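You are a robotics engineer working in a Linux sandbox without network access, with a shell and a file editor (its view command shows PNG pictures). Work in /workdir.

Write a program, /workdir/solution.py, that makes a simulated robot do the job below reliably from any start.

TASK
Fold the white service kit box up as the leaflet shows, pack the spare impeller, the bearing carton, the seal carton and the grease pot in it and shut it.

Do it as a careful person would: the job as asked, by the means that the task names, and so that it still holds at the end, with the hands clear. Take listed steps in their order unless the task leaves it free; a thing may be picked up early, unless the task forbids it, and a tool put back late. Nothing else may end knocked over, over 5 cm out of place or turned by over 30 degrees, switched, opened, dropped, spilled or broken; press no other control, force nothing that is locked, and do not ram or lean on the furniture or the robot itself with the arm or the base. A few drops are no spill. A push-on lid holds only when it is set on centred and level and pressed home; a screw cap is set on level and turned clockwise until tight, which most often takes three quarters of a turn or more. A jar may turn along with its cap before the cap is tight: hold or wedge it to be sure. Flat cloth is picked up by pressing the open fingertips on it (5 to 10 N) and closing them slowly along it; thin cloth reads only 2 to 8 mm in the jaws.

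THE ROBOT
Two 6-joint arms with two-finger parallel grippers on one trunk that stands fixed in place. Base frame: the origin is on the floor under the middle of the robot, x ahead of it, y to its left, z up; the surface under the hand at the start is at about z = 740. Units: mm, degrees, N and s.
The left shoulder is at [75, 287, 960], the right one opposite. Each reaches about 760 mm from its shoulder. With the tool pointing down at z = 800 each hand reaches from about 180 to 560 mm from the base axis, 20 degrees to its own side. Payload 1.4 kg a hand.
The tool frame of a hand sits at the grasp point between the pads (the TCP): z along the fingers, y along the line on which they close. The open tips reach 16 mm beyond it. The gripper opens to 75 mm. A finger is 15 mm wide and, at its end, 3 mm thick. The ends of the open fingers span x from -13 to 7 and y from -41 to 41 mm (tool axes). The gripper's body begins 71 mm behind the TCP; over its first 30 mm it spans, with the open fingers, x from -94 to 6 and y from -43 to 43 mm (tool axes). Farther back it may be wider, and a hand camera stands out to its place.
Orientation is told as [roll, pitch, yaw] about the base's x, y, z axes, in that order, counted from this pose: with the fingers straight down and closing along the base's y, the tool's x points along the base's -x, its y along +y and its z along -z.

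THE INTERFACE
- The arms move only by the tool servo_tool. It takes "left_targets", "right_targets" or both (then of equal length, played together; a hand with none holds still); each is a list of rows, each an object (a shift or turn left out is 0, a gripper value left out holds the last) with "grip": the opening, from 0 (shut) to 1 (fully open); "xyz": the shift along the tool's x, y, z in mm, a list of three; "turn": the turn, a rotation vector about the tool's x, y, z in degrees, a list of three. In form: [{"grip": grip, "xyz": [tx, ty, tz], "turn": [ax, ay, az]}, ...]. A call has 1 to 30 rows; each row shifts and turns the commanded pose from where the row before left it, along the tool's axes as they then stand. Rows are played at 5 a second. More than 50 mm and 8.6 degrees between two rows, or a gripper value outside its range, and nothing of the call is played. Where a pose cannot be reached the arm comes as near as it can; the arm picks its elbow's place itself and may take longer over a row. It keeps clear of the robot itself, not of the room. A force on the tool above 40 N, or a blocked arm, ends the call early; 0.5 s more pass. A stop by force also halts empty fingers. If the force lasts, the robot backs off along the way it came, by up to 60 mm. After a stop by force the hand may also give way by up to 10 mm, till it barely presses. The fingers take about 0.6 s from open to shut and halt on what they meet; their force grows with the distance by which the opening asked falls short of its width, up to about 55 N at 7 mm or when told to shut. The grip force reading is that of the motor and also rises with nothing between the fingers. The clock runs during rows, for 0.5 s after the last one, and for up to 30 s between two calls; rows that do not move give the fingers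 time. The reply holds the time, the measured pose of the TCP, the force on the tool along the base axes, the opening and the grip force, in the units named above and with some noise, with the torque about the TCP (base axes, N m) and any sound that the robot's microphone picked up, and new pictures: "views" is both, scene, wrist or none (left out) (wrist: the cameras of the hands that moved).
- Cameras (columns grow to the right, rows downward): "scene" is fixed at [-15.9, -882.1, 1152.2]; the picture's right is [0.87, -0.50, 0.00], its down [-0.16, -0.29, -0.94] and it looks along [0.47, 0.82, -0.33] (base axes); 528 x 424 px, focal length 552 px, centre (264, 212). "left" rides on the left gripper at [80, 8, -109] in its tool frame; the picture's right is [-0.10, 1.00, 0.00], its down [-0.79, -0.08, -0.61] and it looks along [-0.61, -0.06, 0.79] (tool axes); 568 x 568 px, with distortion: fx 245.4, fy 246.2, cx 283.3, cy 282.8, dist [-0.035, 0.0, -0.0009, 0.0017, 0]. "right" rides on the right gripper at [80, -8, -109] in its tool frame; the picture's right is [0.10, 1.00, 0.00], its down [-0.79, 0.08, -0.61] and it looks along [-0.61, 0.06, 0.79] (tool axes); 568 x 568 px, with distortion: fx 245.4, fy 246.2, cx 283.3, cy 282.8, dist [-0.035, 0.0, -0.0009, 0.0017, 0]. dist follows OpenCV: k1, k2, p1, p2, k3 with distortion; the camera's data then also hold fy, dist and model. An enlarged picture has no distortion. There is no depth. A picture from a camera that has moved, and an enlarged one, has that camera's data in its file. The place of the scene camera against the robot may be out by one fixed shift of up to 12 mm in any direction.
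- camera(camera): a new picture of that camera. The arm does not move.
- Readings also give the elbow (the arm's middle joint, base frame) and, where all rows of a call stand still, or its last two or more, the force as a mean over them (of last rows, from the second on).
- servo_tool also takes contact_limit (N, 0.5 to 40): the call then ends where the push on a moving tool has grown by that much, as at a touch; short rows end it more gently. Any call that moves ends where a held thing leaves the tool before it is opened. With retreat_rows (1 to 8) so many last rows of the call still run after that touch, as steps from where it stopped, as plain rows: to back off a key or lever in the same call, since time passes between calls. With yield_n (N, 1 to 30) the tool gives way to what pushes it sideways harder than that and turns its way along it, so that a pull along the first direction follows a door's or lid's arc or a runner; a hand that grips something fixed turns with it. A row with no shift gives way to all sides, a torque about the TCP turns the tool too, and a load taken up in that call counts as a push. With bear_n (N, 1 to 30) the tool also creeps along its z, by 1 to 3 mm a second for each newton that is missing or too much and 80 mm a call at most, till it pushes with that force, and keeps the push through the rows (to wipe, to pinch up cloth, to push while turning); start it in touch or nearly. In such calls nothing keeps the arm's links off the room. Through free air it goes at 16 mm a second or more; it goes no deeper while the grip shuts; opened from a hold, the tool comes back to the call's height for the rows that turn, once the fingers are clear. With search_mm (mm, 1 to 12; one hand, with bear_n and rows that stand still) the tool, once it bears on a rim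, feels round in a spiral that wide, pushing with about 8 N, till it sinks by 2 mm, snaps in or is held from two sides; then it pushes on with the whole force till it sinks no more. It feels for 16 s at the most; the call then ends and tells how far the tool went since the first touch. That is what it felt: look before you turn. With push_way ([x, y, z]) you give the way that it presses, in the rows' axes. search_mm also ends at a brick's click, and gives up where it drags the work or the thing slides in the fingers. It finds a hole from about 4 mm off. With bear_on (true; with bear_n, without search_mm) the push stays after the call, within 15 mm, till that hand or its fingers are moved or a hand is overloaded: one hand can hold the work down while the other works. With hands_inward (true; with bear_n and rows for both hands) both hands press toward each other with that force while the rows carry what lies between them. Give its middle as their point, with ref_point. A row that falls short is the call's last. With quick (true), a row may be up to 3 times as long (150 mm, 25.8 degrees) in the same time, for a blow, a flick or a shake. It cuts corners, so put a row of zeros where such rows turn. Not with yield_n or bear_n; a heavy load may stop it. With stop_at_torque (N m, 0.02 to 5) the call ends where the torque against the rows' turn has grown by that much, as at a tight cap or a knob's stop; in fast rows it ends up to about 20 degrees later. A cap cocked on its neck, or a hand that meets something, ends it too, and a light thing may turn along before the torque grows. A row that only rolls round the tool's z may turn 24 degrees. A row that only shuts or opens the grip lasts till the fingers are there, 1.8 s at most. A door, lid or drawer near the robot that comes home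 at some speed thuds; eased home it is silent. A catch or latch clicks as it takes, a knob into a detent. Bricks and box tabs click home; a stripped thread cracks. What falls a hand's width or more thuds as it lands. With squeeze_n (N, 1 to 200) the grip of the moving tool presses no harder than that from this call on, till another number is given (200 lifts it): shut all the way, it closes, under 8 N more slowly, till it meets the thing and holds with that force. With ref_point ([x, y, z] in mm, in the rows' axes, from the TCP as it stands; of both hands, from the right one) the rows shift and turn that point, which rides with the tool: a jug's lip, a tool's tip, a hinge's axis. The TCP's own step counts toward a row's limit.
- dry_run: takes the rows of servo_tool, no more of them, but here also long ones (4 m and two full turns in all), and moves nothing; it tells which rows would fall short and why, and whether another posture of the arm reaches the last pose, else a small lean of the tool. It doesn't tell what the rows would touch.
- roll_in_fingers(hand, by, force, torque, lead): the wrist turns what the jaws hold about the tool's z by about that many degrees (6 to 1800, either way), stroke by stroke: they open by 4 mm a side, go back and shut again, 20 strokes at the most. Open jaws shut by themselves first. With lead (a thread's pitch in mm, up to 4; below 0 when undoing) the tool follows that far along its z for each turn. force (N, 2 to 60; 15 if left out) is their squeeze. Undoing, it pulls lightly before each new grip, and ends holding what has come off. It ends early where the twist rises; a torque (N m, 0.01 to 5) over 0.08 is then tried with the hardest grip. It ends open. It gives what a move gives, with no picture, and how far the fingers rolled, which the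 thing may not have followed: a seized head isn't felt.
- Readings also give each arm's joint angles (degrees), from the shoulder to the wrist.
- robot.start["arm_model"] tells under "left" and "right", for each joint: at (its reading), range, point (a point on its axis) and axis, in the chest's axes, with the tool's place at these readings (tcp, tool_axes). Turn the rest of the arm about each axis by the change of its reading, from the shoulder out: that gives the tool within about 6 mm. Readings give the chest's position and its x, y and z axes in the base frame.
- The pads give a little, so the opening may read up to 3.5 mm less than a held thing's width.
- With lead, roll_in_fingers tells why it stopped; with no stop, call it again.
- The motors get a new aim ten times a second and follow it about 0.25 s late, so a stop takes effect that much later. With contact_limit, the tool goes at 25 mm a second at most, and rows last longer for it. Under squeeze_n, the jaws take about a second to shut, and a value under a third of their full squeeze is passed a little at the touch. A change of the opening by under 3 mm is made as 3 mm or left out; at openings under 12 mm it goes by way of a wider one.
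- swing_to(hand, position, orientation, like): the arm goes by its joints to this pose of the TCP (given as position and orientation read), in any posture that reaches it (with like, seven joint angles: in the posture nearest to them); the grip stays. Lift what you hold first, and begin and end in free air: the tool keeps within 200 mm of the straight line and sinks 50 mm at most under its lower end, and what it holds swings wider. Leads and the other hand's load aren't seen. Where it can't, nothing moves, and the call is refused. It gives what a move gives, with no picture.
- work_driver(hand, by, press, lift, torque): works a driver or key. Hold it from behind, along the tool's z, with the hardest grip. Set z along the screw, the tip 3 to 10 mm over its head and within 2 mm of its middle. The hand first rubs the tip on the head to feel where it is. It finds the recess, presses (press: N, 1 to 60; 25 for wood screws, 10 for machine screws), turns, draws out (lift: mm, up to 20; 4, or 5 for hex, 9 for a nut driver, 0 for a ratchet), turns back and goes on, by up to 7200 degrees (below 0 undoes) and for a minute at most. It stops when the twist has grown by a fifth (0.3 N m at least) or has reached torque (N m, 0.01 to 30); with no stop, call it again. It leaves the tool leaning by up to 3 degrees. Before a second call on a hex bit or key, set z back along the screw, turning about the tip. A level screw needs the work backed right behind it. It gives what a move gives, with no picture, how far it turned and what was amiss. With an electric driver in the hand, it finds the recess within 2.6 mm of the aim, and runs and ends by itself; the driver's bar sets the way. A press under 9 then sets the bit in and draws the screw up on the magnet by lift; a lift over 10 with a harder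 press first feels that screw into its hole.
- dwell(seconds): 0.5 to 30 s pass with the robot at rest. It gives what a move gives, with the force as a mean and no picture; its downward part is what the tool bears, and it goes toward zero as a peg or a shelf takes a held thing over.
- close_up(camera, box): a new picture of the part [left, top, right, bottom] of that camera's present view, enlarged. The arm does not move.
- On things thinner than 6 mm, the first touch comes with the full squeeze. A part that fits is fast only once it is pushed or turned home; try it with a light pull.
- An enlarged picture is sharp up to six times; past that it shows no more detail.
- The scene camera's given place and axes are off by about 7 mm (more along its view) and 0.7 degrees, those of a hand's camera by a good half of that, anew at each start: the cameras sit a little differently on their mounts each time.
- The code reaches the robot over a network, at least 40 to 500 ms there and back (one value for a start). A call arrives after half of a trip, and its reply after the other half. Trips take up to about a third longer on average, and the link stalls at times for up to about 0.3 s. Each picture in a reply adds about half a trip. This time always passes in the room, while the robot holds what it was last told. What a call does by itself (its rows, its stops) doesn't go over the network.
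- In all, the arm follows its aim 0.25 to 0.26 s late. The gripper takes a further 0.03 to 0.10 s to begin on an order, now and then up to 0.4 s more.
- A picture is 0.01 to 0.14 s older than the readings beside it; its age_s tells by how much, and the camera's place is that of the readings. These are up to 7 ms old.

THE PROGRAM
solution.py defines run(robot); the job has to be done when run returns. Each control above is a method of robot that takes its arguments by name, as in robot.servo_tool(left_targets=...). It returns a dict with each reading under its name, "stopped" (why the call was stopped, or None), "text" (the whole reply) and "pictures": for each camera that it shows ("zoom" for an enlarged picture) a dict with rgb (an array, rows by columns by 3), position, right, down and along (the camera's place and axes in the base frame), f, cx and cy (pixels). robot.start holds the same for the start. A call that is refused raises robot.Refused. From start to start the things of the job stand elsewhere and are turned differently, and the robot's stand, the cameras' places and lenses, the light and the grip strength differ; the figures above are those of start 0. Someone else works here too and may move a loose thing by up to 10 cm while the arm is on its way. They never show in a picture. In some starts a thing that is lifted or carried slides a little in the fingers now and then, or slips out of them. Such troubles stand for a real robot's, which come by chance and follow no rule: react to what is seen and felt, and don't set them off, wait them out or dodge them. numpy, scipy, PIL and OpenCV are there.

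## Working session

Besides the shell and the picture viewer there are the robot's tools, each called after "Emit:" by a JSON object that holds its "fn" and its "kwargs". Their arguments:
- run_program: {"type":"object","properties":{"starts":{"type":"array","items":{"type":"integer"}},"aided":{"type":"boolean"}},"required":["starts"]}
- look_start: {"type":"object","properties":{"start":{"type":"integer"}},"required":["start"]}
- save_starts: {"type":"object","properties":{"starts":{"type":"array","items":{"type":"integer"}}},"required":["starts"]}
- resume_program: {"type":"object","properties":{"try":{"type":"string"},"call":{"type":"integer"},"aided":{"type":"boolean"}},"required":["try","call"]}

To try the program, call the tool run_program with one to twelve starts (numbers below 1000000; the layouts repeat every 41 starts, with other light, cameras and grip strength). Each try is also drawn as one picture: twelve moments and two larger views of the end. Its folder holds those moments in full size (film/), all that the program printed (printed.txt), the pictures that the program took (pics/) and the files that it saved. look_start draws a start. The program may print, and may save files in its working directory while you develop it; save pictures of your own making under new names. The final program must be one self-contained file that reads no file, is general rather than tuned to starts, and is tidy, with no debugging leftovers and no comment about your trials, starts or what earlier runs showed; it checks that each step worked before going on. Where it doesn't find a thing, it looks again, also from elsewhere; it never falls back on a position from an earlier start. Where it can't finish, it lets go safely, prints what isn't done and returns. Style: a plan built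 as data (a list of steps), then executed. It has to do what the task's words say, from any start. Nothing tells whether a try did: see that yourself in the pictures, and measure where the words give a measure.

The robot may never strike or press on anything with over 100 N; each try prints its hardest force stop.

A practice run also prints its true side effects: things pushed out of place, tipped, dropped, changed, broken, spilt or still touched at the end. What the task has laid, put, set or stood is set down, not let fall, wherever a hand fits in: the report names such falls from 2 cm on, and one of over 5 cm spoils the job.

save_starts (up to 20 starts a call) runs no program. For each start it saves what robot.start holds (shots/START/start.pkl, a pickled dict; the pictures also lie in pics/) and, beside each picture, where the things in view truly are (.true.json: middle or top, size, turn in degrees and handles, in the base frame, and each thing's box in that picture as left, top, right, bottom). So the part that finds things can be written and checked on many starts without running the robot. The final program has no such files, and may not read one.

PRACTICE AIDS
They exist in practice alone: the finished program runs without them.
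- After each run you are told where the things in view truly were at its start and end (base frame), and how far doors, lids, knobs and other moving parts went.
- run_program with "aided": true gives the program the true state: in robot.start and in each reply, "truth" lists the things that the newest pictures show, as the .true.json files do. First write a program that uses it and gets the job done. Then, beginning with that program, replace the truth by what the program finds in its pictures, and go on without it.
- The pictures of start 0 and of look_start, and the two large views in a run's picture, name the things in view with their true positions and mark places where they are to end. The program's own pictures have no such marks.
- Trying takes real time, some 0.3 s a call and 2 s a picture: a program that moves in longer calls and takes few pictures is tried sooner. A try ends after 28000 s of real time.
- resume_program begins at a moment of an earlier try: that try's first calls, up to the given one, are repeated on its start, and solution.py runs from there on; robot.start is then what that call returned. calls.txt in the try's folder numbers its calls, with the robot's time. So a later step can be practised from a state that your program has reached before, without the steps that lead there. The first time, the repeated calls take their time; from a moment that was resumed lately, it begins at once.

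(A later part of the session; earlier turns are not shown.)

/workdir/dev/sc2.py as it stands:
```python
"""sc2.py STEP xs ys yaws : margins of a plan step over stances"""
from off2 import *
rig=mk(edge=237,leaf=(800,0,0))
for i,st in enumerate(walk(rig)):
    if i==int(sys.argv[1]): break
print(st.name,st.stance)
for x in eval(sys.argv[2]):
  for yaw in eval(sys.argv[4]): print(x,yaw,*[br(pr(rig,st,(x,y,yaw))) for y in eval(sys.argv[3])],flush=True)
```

```bash
cd /workdir/dev; cat off2.py; sed -n 1680,1686p core.py; export OMP_NUM_THREADS=1; (python3 sc2.py 12 '[400,425]' '[-40,-5,30]' '[125,135,145]'; python3 sc2.py 13 '[400,425]' '[-40,-5,30]' '[125,135,145]') > /tmp/a.txt & python3 sc2.py 14 '[360,385,410]' '[-10,30,70]' '[180,195,210]'; wait; cat /tmp/a.txt
```

```text
"""offline feasibility scans"""
import sys; sys.path.insert(0,'/workdir/dev')
from core import *
import core,pickle,time
np.set_printoptions(precision=1,suppress=True,linewidth=170)
class Done(Exception): pass
class FakeRobot:
    start=pickle.load(open('/workdir/shots/0/start.pkl','rb'))
def least(s,hand,aims): return {k:float(v.min()) for k,v in s.margins(hand,aims,s.box).items()}
class OffRig(Rig):
    def choose(s,path,ways):
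        b=s.rank(path,ways); raise Done((b[0].score,b[0].hand,b[0].way,least(s,b[0].hand,b[0].aims)) if b else None)
    def choose_pair(s,path,ways,helping,helps,m):
        try: h,w,hp=Rig.choose_pair(s,path,ways,helping,helps,m)
        except Trouble: raise Done(None)
        a=path(s.box,*w); b=helping(s.box,*hp); gap=arm_room(s.sweep(h,a),s.sweep(other(h),b))-LEAST_GAP
        d={**least(s,h,a),**{'H'+k:v for k,v in least(s,other(h),b).items()},'gap':gap/2,'twist':float(m(stacked(a),stacked(b[:1]))[0])}
        raise Done((soft_min(d.values()),h,(w,hp),d))
def mk(edge=187,leaf=(720,0,0),place=(400,0,180),cls=OffRig):
    rig=mk.base.get(cls) or mk.base.setdefault(cls,cls(FakeRobot)); rig=copy(rig); rig.belief=Belief(); rig.items=deepcopy(KIT)
    rig.bench=Bench(edge,np.array(leaf,float)); rig.belief.x[PLACE]=place; return rig
mk.base={}
def walk(rig):
    core.find_stance=lambda rig,st: st.stance
    for st in make_plan(rig):
        yield st
        for k,v in st.likely.items(): rig.belief.expect(k,v,1)
def pr(rig,st,place):
    r=copy(rig); r.belief=deepcopy(rig.belief); r.belief.x[PLACE]=place
    try: st.action(r,*st.arguments)
    except Done as d: return d.args[0]
def br(r):
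    if r is None: return 'X'.ljust(8)
    k=min(r[3],key=r[3].get); return f'{r[1][0]}{r[3][k]:.0f}{k[:4]}'.ljust(8)
def full(r):
    return 'X' if r is None else re.sub(r'(\d)\.\d+',r'\1',f'{r[0]} {r[1]} {r[2]} '.replace('np.float64','').replace('np.int64','')+' '.join(f'{k}{v:.0f}' for k,v in r[3].items() if v<12))
class Dg(OffRig):
    def one(s,path,ways,hands):
        out=[]
        for hand in hands:
            best=None
            for w in ways:
                m=s.margins(hand,path(s.box,*w),s.box); sc=soft_min(v.min() for v in m.values())
                if best is None or sc>best[0]: best=(round(sc),hand[0],w,{k:(round(v.min()),int(v.argmin())) for k,v in m.items() if v.min()<10})
            out.append(best)
        return out
    def choose(s,path,ways): raise Done(s.one(path,list(ways),HANDS))
    def choose_pair(s,path,ways,helping,helps,m): raise Done(s.one(path,list(ways),HANDS)+['H']+s.one(helping,list(helps)[::3],HANDS))
def dg(place,angles,f,*a,**k):
    rig=mk(place=place,cls=Dg,**k)
    for n,v in angles.items(): rig.belief.expect(n,v,1)
    try: f(rig,*a)
    except Done as d: print(place,str(d.args[0]).replace('np.float64',''))
def pb(place,angles,f,*a,**k):
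    rig=mk(place=place,**k)
    for n,v in angles.items(): rig.belief.expect(n,v,1)
    try: f(rig,*a)
    except Done as d: return d.args[0]
if __name__=='__main__':
    rig=mk(edge=int(sys.argv[2]) if len(sys.argv)>2 else 187); which=eval(sys.argv[1])
    for i,st in enumerate(walk(rig)):
        if st.stance is None or i not in which: continue
        t0=time.time(); print(i,st.name[:24].ljust(24),*[br(pr(rig,st,np.add(st.stance,(dx,0,0)))) for dx in (-40,-20,0,20,40,75)],st.stance[0],f'{(time.time()-t0)/6:.1f}s',flush=True)
        rig.pinch(hand, aims[2], 40)
        for aim in aims[3:-3]:
            rig.go(hand, aim, swing=7, persist=2)
        rig.wait(SETTING_TIME)
        rig.go(hand, *aims[-3:], swing=8, step=15, squeeze_n=200, persist=2)


fold the flap in (382, 20, 184)
360 180 X        X        X       
360 195 r3Hcar   r2join   X       
360 210 r5join   r12join  r10join 
385 180 X        X        X       
385 195 r1join   r3Hcar   r1gap   
385 210 r6join   r12join  r13join 
410 180 X        X        X       
410 195 r4join   r1join   r1gap   
410 210 r8join   r14join  r16join 
fold the right wing in (415, 30, 140)
400 125 X        X        X       
400 135 X        X        X       
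400 145 r4Hlag   r6gap    r1gap   
425 125 X        X        X       
425 135 X        X        X       
425 145 r3Hlag   r6Hlag   r2gap   
fold the left wing in (415, 30, 140)
400 125 r9card   r9join   r6join  
400 135 r8join   r6join   r3join  
400 145 r6join   r3join   X       
425 125 r8join   r5join   r2join  
425 135 r5join   r1join   X       
425 145 r1join   X        X       
```

```bash
cd /workdir; ls; ls dev src; wc -l src/*.py; cat solution.py; cat src/p1_geometry.py
```

```text
dev
geo.py
pics
runs
shots
solution.py
src
start0
view
dev:
__pycache__
ba.pkl
ba.py
bench0.pkl
bench1.pkl
blk.py
build.py
c1.py
c2.py
c3.py
cal.py
cal2.pkl
cal2.py
cal3.py
cal4.py
cal5.py
cal6.py
ck
ck.py
col.py
col2.pkl
col2.py
col3.py
col4.pkl
col4.py
col5.py
col6.py
core.py
dv.py
dv_old.py
e1.py
e10.py
e11.py
e12.py
e13.py
e14.py
e15.py
e2.py
e3.py
e4.py
e5.py
e6.py
e7.py
e8.py
e9.py
ed.py
ex.py
fake.py
kin.py
lay.py
lg
lib.py
lp
ls
mont.py
off.py
off2.py
old_crimp.py
old_p4.py
old_raise_back.py
old_sweep.py
plot.py
pp.py
raw.py
s1.py
s2.py
s3.py
sc1.py
sc2.py
seg
sm
src_ctx5
src_ctx7a
src_ctx8a
src_ctx9a
t1.py
t10.py
t11.py
t12.py
t13.py
t14.py
t15.py
t16.py
t17.py
t18.py
t2.py
t3.py
t4.py
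t5.py
t6.py
t7.py
t8.py
t9.py
u1.py
u2.py
u3.py
u4.py
u5.py
u6.py
u7.py
u8.py
u9.py
vb.py
vi.py
vr.py
vs.py
vt.py

src:
p1_geometry.py
p2_sight.py
p3_motion.py
p4_folding.py
p5_packing.py
p6_plan.py
   402 src/p1_geometry.py
   468 src/p2_sight.py
   442 src/p3_motion.py
   518 src/p4_folding.py
   253 src/p5_packing.py
   185 src/p6_plan.py
  2268 total
import sys; sys.path.insert(0,'/workdir/dev')
from dv import *
def run(robot):
    CHEAT[0]=True
    carry_on(begin(robot))
import re
from contextlib import suppress
from copy import copy, deepcopy
from dataclasses import dataclass, field, replace
from functools import cached_property, partial
from itertools import islice, product

import cv2
import numpy as np
from scipy.ndimage import gaussian_filter, map_coordinates
from scipy.optimize import least_squares
from scipy.spatial.distance import cdist
from scipy.spatial.transform import Rotation

# --------------------------------------------------------------------------- geometry

X, Y, Z = np.eye(3)
HANDS = ("left", "right")
TABLE = 740.0
DOWN = np.diag([-1.0, 1.0, -1.0])       # tool axes at orientation [0, 0, 0]


class Trouble(Exception):
    """A step did not go as planned."""


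class OutOfReach(Trouble):
    """The arms can't do a step where the things lie."""


class Rehearsed(Exception):
    """A step that was only thought through has come to its first move."""


def wrapped(a):
    return (a + 180) % 360 - 180


def sind(a):
    return np.sin(np.radians(a))


def cosd(a):
    return np.cos(np.radians(a))


def atand(y, x):
    return np.degrees(np.arctan2(y, x))


def norm(v):
    return np.linalg.norm(v, axis=-1)


def unit(v):
    v = np.asarray(v, float)
    return v / (norm(v)[..., None] + 1e-12)


def cross(a, b):
    a, b = np.asarray(a, float), np.asarray(b, float)
    return a[..., [1, 2, 0]] * b[..., [2, 0, 1]] - a[..., [2, 0, 1]] * b[..., [1, 2, 0]]


def grid(xs, ys, zs):
    """All combinations of these coordinates, as an array with a last axis of three."""
    return np.stack(np.meshgrid(xs, ys, zs, indexing="ij"), -1).squeeze().astype(float)


def apply(matrices, vectors):
    return (matrices @ np.asarray(vectors)[..., None])[..., 0]


def parts(v):
    """The components along an array's last axis."""
    return np.moveaxis(v, -1, 0)


def turn(axis, degrees):
    """Rotation matrices about a unit axis."""
    x, y, z = axis
    c, s = cosd(degrees)[..., None, None], sind(degrees)[..., None, None]
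    return c * np.eye(3) + s * np.array([[0, -z, y], [z, 0, -x], [-y, x, 0]]) + (1 - c) * np.outer(axis, axis)


def spin(vector):
    """Rotation matrix of a rotation vector in degrees."""
    return turn(unit(vector), norm(vector))


def rotvec(matrix):
    return Rotation.from_matrix(matrix).as_rotvec(degrees=True)


def tool_axes(along, toward):
    """Tool axes with z along `along` and x as near to `toward` as can be."""
    z = unit(along)
    x = unit(toward - z * (z @ toward))
    return np.c_[x, cross(z, x), z]


def segment_gaps(a, b):
    """Distances between the segments of a and those of b (each ... x 2 x 3)."""
    da, db, r = a[..., 1, :] - a[..., 0, :], b[..., 1, :] - b[..., 0, :], a[..., 0, :] - b[..., 0, :]
    aa, bb, ab = (da * da).sum(-1) + 1e-9, (db * db).sum(-1) + 1e-9, (da * db).sum(-1)
    ar, br = (da * r).sum(-1), (db * r).sum(-1)
    s = np.clip((ab * br - ar * bb) / (aa * bb - ab * ab + 1e-6), 0, 1)
    t = np.clip((ab * s + br) / bb, 0, 1)
    s = np.clip((ab * t - ar) / aa, 0, 1)
    return norm(r + da * s[..., None] - db * t[..., None])


# --------------------------------------------------------------------------- the arms

LIMITS = np.array([[-148, 173], [-88, 118], [26, 175], [-88, 88], [2, 178], [-118, 118.0]])
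WRIST_TO_TCP = np.array([44, 0, 166.3])
UPPER_ARM, FOREARM, FOREARM_BEND = 264.0, np.hypot(245, 60), atand(60, 245)
STIFFNESS = np.radians([80, 80, 80, 10, 10, 10.0])          # N m a degree
MOST_TORQUE = np.array([12, 12, 12, 3.3, 3.3, 3.3])         # N m, before an arm counts as blocked
MOST_LAG = 108.0                                            # mm, likewise
FLEX = np.array([0.08, 0.06, 0.06, 0.55, 0.55, 0.55])       # degrees a N m, beyond the motors
BACKLASH = np.array([0.19, 0.07, 0.0, 0.02, 0.09, 0.05])    # degrees
RESTING_BIAS = np.array([0, 0.05, 0.4, -0.1, 0.1, 0])       # degrees
FULL_OPENING = 75.0
TIP = 16.0                                                  # the fingertips' z in the tool frame


def side_of(hand):
    return 1 if hand == "right" else -1


def shoulder(hand):
    return np.array([60, -300.0 * side_of(hand), 960])


def chain(hand, q):
    """TCP, tool axes, joint axes and points on them, for sets of six joint angles."""
    s, (q1, q2, q3, q4, q5, q6) = side_of(hand), parts(q)
    r1 = turn(Z, s * q1)
    p2 = shoulder(hand) + r1 @ [20, 0, 0]
    p3 = p2 + r1 @ turn(Y, q2) @ [0, 0, UPPER_ARM]
    p4 = p3 + r1 @ turn(Y, q2 + q3 - 90) @ [245, 0, 60]
    r4 = r1 @ turn(Y, q2 + q3 + q4 - 180)
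    wrist = p4 - r4 @ [0, 0, 74]
    r5 = r4 @ turn(X, -s * (q5 - 90))
    axes = r5 @ turn(Z, -s * q6) @ DOWN
    joints = np.stack([s * r1 @ Z, r1 @ Y, r1 @ Y, r1 @ Y, -s * r4 @ X, -s * r5 @ Z], -2)
    return wrist + axes @ WRIST_TO_TCP, axes, joints, np.stack([shoulder(hand) + 0 * p2, p2, p3, p4, wrist, wrist], -2)


def joints_for(hand, p, axes):
    """Joint angles for tool poses; beyond the arm's length the elbow comes out straight."""
    s, (x, y, z) = side_of(hand), parts(p - axes @ WRIST_TO_TCP - shoulder(hand))
    heading = atand(y, x)
    m = turn(Z, -heading) @ axes @ DOWN
    pitch = atand(m[..., 0, 2], m[..., 2, 2])
    r, z = np.hypot(x, y) - 20 + 74 * sind(pitch), z + 74 * cosd(pitch)
    c = (r * r + z * z - UPPER_ARM ** 2 - FOREARM ** 2) / (2 * UPPER_ARM * FOREARM)
    bend = np.degrees(np.arccos(np.clip(c, -1, 1)))
    q2 = atand(r, z) - atand(FOREARM * sind(bend), UPPER_ARM + FOREARM * cosd(bend))
    q3 = bend + FOREARM_BEND
    roll = np.degrees(np.arcsin(np.clip(m[..., 1, 2], -1, 1)))
    return np.stack([s * heading, q2, q3, pitch - q2 - q3 + 180, 90 + s * roll, -s * atand(m[..., 1, 0], m[..., 1, 1])], -1)


def joint_room(q):
    return np.minimum(q - LIMITS[:, 0], LIMITS[:, 1] - q).min(-1)


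def weight_torque(links):
    """The torque of the arm's own weight at each joint, N m."""
    _, axes, joints, at = links
    centres = np.array([(at[1] + at[2]) / 2, (at[2] + at[3]) / 2, (at[3] + at[4]) / 2,
                        at[4] + axes @ [0, 0, 20], at[4] + axes @ [8, 0, 85]])
    borne = np.triu(np.ones((6, 5)), -1) * [1.5, 1.0, 0.45, 0.4, 0.7] * 9.8e-3
    levers = borne @ centres - borne.sum(1)[:, None] * at
    return (cross(levers, -Z) * joints).sum(1)


def friction(links):
    """How far each joint trails its command in motion, in degrees."""
    reach = norm((links[3][..., 4, :] - links[3][..., 0, :])[..., :2])
    return np.array([0.3, 0.3, 1.0, 1.0, 1.05, 1.1]) + reach[..., None] * np.eye(6)[1] / 330


FINGER = [((3, 2, 14), (0, 7, -45), 4), ((-3, 2, 14), (-36, 4, -17), 3), ((-36, 4, -17), (-88, 6, -42), 6), ((-8, 4, -5), (-25, 9, -45), 7)]
PALM = [((-5, -42, -68), (-5, 42, -68), 12), ((-45, -42, -68), (-45, 42, -68), 12), ((-84, -42, -62), (-84, 42, -62), 10),
        ((-46, 0, -110), (-43, 0, -180), 30), ((0, 0, -105), (86, 0, -118), 8), ((86, -8, -116), (86, 8, -116), 14)]
JAW = np.repeat([-1, 1, 0], [len(FINGER), len(FINGER), len(PALM)])      # the side to which each part of the hand opens
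HAND_SEGMENTS = np.array([part[:2] for part in FINGER * 2 + PALM], float) * np.where(JAW[:, None, None] < 0, [1, -1, 1], 1)
RADII = np.array([part[2] for part in FINGER * 2 + PALM] + [31, 48, 50, 42.0])
BEAD_SHARES = np.linspace(0, 1, 5)
BEAD_RADII, ON_FINGER = RADII.repeat(len(BEAD_SHARES)), (np.arange(len(RADII)) < 2 * len(FINGER)).repeat(len(BEAD_SHARES))


def arm_capsules(hand, q, opening):
    """The arm as segments, to be taken with RADII: fingers, palm, wrist motors, forearm and upper arm."""
    p, axes, joints, at = chain(hand, q)
    local = HAND_SEGMENTS + np.multiply.outer(np.multiply.outer(opening / 2, JAW), [Y, Y])
    segments = local @ axes.swapaxes(-1, -2)[..., None, :, :] + p[..., None, None, :]
    _, upper, elbow, knuckle, wrist, _ = np.moveaxis(at, -2, 0)
    motor, up = wrist - 68 * side_of(hand) * joints[..., 4, :], unit(knuckle - wrist)
    above = unit(60 * (knuckle - elbow) + 245 * cross(knuckle - elbow, joints[..., 1, :]))
    links = np.stack([motor - 10 * up, motor + 27 * up, knuckle, knuckle, knuckle + 7 * above, elbow + 64 * above, elbow, upper], -2)
    return np.concatenate([segments, links.reshape(*links.shape[:-2], 4, 2, 3)], -3)


def body_room(segments):
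    """Clearance from the robot's own platform and trunk."""
    x, y, z = parts(segments[..., :-2, :, :])
    platform = np.hypot(np.maximum(x - 172, 0), np.maximum(z - 868, 0))
    shoulders = np.hypot(x - 70, abs(y) - 300) - 62
    return (np.min([platform, shoulders, x - 105], 0) - RADII[:-2, None]).min((-1, -2))


def arm_gaps(a, b, first=0):
    """Clearances between two arms, from their capsule `first` on."""
    gaps = segment_gaps(a[..., first:, None, :, :], b[..., None, first:, :, :]) - RADII[first:, None] - RADII[first:]
    return gaps.min((-1, -2))


def arm_room(a, b):
    """The least clearance between any pose of one arm and any of the other."""
    (a, radii_a), (b, radii_b) = ((s.reshape(-1, 2, 3), np.resize(RADII, s.size // 6)) for s in (a, b))
    apart = cdist(a.mean(1), b.mean(1)) - radii_a[:, None] - radii_b
    i, k = np.nonzero(apart - norm(a[:, 1] - a[:, 0])[:, None] / 2 - norm(b[:, 1] - b[:, 0]) / 2 <= apart.min() + 1e-6)
    return (segment_gaps(a[i], b[k]) - radii_a[i] - radii_b[k]).min()


def beads(segments):
    """Capsules as rows of balls, to be taken with BEAD_RADII."""
    points = segments[..., :1, :] + np.diff(segments, axis=-2) * BEAD_SHARES[:, None]
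    return points.reshape(*segments.shape[:-3], -1, 3)


# --------------------------------------------------------------------------- the bench and the kit

LEAFLET_WIDTH, LEAFLET_HEIGHT, LEAFLET_DEPTH, LEAFLET_LEAN = 430.0, 290.0, 170.0, 24.0


@dataclass
class Bench:
    """The x of the table's near edge, the place (x, y, yaw) of the leaflet's foot and bare spots aside."""
    edge: float
    leaflet: np.ndarray
    spots: np.ndarray = None

    def leaflet_room(self, points):
        """Distance from the leaflet, which leans back on its stand."""
        x, y, z = parts((points - [*self.leaflet[:2], TABLE]) @ turn(Z, self.leaflet[2]))
        return np.max([z * sind(LEAFLET_LEAN) - x * cosd(LEAFLET_LEAN), x - LEAFLET_DEPTH,
                       abs(y) - LEAFLET_WIDTH / 2, z - LEAFLET_HEIGHT], 0)


@dataclass(eq=False)
class Item:
    """A thing to pack. Its coloured part reaches from `foot` up to its top."""
    name: str
    colour: str
    width: float
    height: float
    square: bool
    foot: float = 0.0
    place: np.ndarray = None    # the middle of its underside
    yaw: float = 0.0

    def corners(self):
        """Points that span its coloured part."""
        count, radius = (4, self.width / 2 ** 0.5) if self.square else (24, self.width / 2)
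        angles = self.yaw + 45 + np.arange(count) * 360 / count
        return self.place + np.array([(radius * cosd(a), radius * sind(a), z) for a in angles for z in (self.foot, self.height)])

    def distances(self, points):
        x, y, z = parts((points - self.place) @ turn(Z, self.yaw))
        aside = np.maximum(abs(x), abs(y)) if self.square else np.hypot(x, y)
        return np.maximum(aside - self.width / 2, z - self.height)


KIT = [Item("impeller", "black", 54, 18, False), Item("bearing carton", "green", 50, 17, True),
       Item("seal carton", "orange", 42, 19, True), Item("grease pot", "red", 45, 18, False, foot=13)]


# --------------------------------------------------------------------------- the box

CARD = 3.0


@dataclass
class Panel:
    """A panel of the flat blank: u to the box's right, v toward the lid, from the base's middle."""
    name: str
    parent: str
    outline: list           # the first two points lie on the crease
    creases: tuple = (0,)   # the outline's sides that are creases; the others are cut

    def __post_init__(self):
        self.outline = np.array(self.outline, float)
        flat = np.c_[self.outline, np.full(len(self.outline), CARD / 2)]
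        self.hinge = (flat[0] + flat[1]) / 2
        along, inward = unit(flat[1] - flat[0]), flat.mean(0) - self.hinge
        self.out = unit(inward - along * (inward @ along))
        self.axis = cross(self.out, Z)
        sides = np.roll(flat, -1, 0) - flat
        self.normals = unit(cross(sides, Z)) * np.sign(cross(sides[0], inward)[2])
        self.corners = flat
        self.width = ((flat - self.hinge) @ self.out).max()


def both_ways(half):
    """A whole outline from its right half, which begins on the crease."""
    return [(-half[0][0], half[0][1])] + half + [(-u, v) for u, v in half[:0:-1]]


def make_panels():
    panels = [
        Panel("base", None, both_ways([(96.5, -86.6), (96.5, 86.5)]), (0, 1, 2, 3)),
        Panel("front wall", "base", both_ways([(96.5, -86.6), (96.5, -137.7)]), (0, 2)),
        Panel("wall top", "front wall", both_ways([(94.5, -137.7), (94, -144.5)]), (0, 2)),
        Panel("inner wall", "wall top", both_ways([(94, -144.5), (90.8, -192.8)])),
        Panel("back wall", "base", both_ways([(96.5, 86.5), (96.5, 137.5)]), (0, 2)),
        Panel("lid", "back wall", both_ways([(92, 137.5), (92, 300.4)]), (0, 1, 2, 3)),
        Panel("flap", "lid", both_ways([(86.7, 300.4), (75.1, 343)]))]
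    wing = [(92, 294), (92, 143), (99.7, 145.5), (108.1, 151.1), (116.9, 160.4), (125.1, 173.4),
            (134.2, 190.6), (134.1, 277.7)]
    ear = [(145.4, 83), (98.7, 83), (98.7, 142.2), (135.7, 142.2), (145.4, 122)]
    for name, s in (("right", 1), ("left", -1)):
        panels += [
            Panel(name + " side", "base", np.array([(96.5, -83), (96.5, 83), (147.4, 83), (147.4, -83)]) * [s, 1], (0, 1, 3)),
            Panel(name + " front ear", name + " side", np.array(ear) * [s, -1]),
            Panel(name + " back ear", name + " side", np.array(ear) * [s, 1]),
            Panel(name + " wing", "lid", np.array(wing) * [s, 1])]
    return panels


PANELS = make_panels()
INDEX = {panel.name: i for i, panel in enumerate(PANELS)}
PANEL = {panel.name: panel for panel in PANELS}
RIM_NORMALS = np.array([np.resize(panel.normals, (8, 3)).T for panel in PANELS])
RIM_LEVELS = np.array([np.resize((panel.corners * panel.normals).sum(1), 8) for panel in PANELS])


class Box:
    """The box with its place on the table (x, y, yaw), its creases' angles and the panel on which it lies."""

    def __init__(self, place, angles, lying="base"):
        self.place, self.angles = np.array(place, float), np.array(angles, float)
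        self.axes, self.variants = turn(Z, place[2]), {}
        self.origin = np.array([place[0], place[1], TABLE])
        turns, shifts = [self.axes], [self.origin]
        for panel, angle in zip(PANELS[1:], self.angles[1:]):
            i, fold = INDEX[panel.parent], turn(panel.axis, angle)
            turns.append(turns[i] @ fold)
            shifts.append(shifts[i] + turns[i] @ (panel.hinge - fold @ panel.hinge))
        level = self.axes @ turns[INDEX[lying]].T
        self.turns, self.shifts = level @ turns, self.origin + (shifts - shifts[INDEX[lying]]) @ level.T

    def angle(self, name):
        return self.angles[INDEX[name]]

    def folded(self, angles):
        """The box with other angles at these creases; "place" and "lying" may be given too."""
        key = tuple(angles.items())
        if key not in self.variants:
            changed = [angles.get(panel.name, angle) for panel, angle in zip(PANELS, self.angles)]
            self.variants[key] = Box(angles.get("place", self.place), changed, angles.get("lying", "base"))
        return self.variants[key]

    def point(self, uvz, panel="base"):
        i = INDEX[panel]
        return np.asarray(uvz, float) @ self.turns[i].T + self.shifts[i]

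    def way(self, uvz, panel="base"):
        return self.turns[INDEX[panel]] @ np.asarray(uvz, float)

    def corners(self, names=INDEX):
        return np.concatenate([self.point(PANEL[name].corners, name) for name in names])

    def local(self, point):
        return (point - self.origin) @ self.axes

    def beyond_rims(self, local):
        """How far points given in each panel's own frame lie outside its outline."""
        return (local @ RIM_NORMALS - RIM_LEVELS[:, None]).max(2)

    def hits(self, eye, points):
        """For each panel and each ray from the eye, where they meet: 1 is at the point, inf is never."""
        start, ray = (eye - self.shifts)[:, None] @ self.turns, (points - eye) @ self.turns
        t = (CARD / 2 - start[..., 2]) / np.where(abs(ray[..., 2]) < 1e-6, 1e-6, ray[..., 2])
        return np.where((self.beyond_rims(start + ray * t[..., None]) <= 0) & (t > 0), t, np.inf)

    def distances(self, points):
        """Distance of each point from each panel."""
        local = (points - self.shifts[:, None]) @ self.turns
        return np.hypot(np.maximum(self.beyond_rims(local), 0), local[..., 2] - CARD / 2) - CARD / 2

    def clearances(self, points, radii, ignored):
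        """How far balls keep from the panels, but for those that each one may ignore; far ones count as 25 mm off."""
        corners, radii = self.corners(), np.broadcast_to(radii, points.shape[:-1])
        near = np.maximum(corners.min(0) - points, points - corners.max(0)).max(-1) < radii + 25
        gaps = np.full(near.shape, 25.0)
        gaps[near] = np.where(np.broadcast_to(ignored, (*near.shape, len(PANELS)))[near].T, 25, self.distances(points[near]) - radii[near]).min(0)
        return np.minimum(gaps, 25)
```

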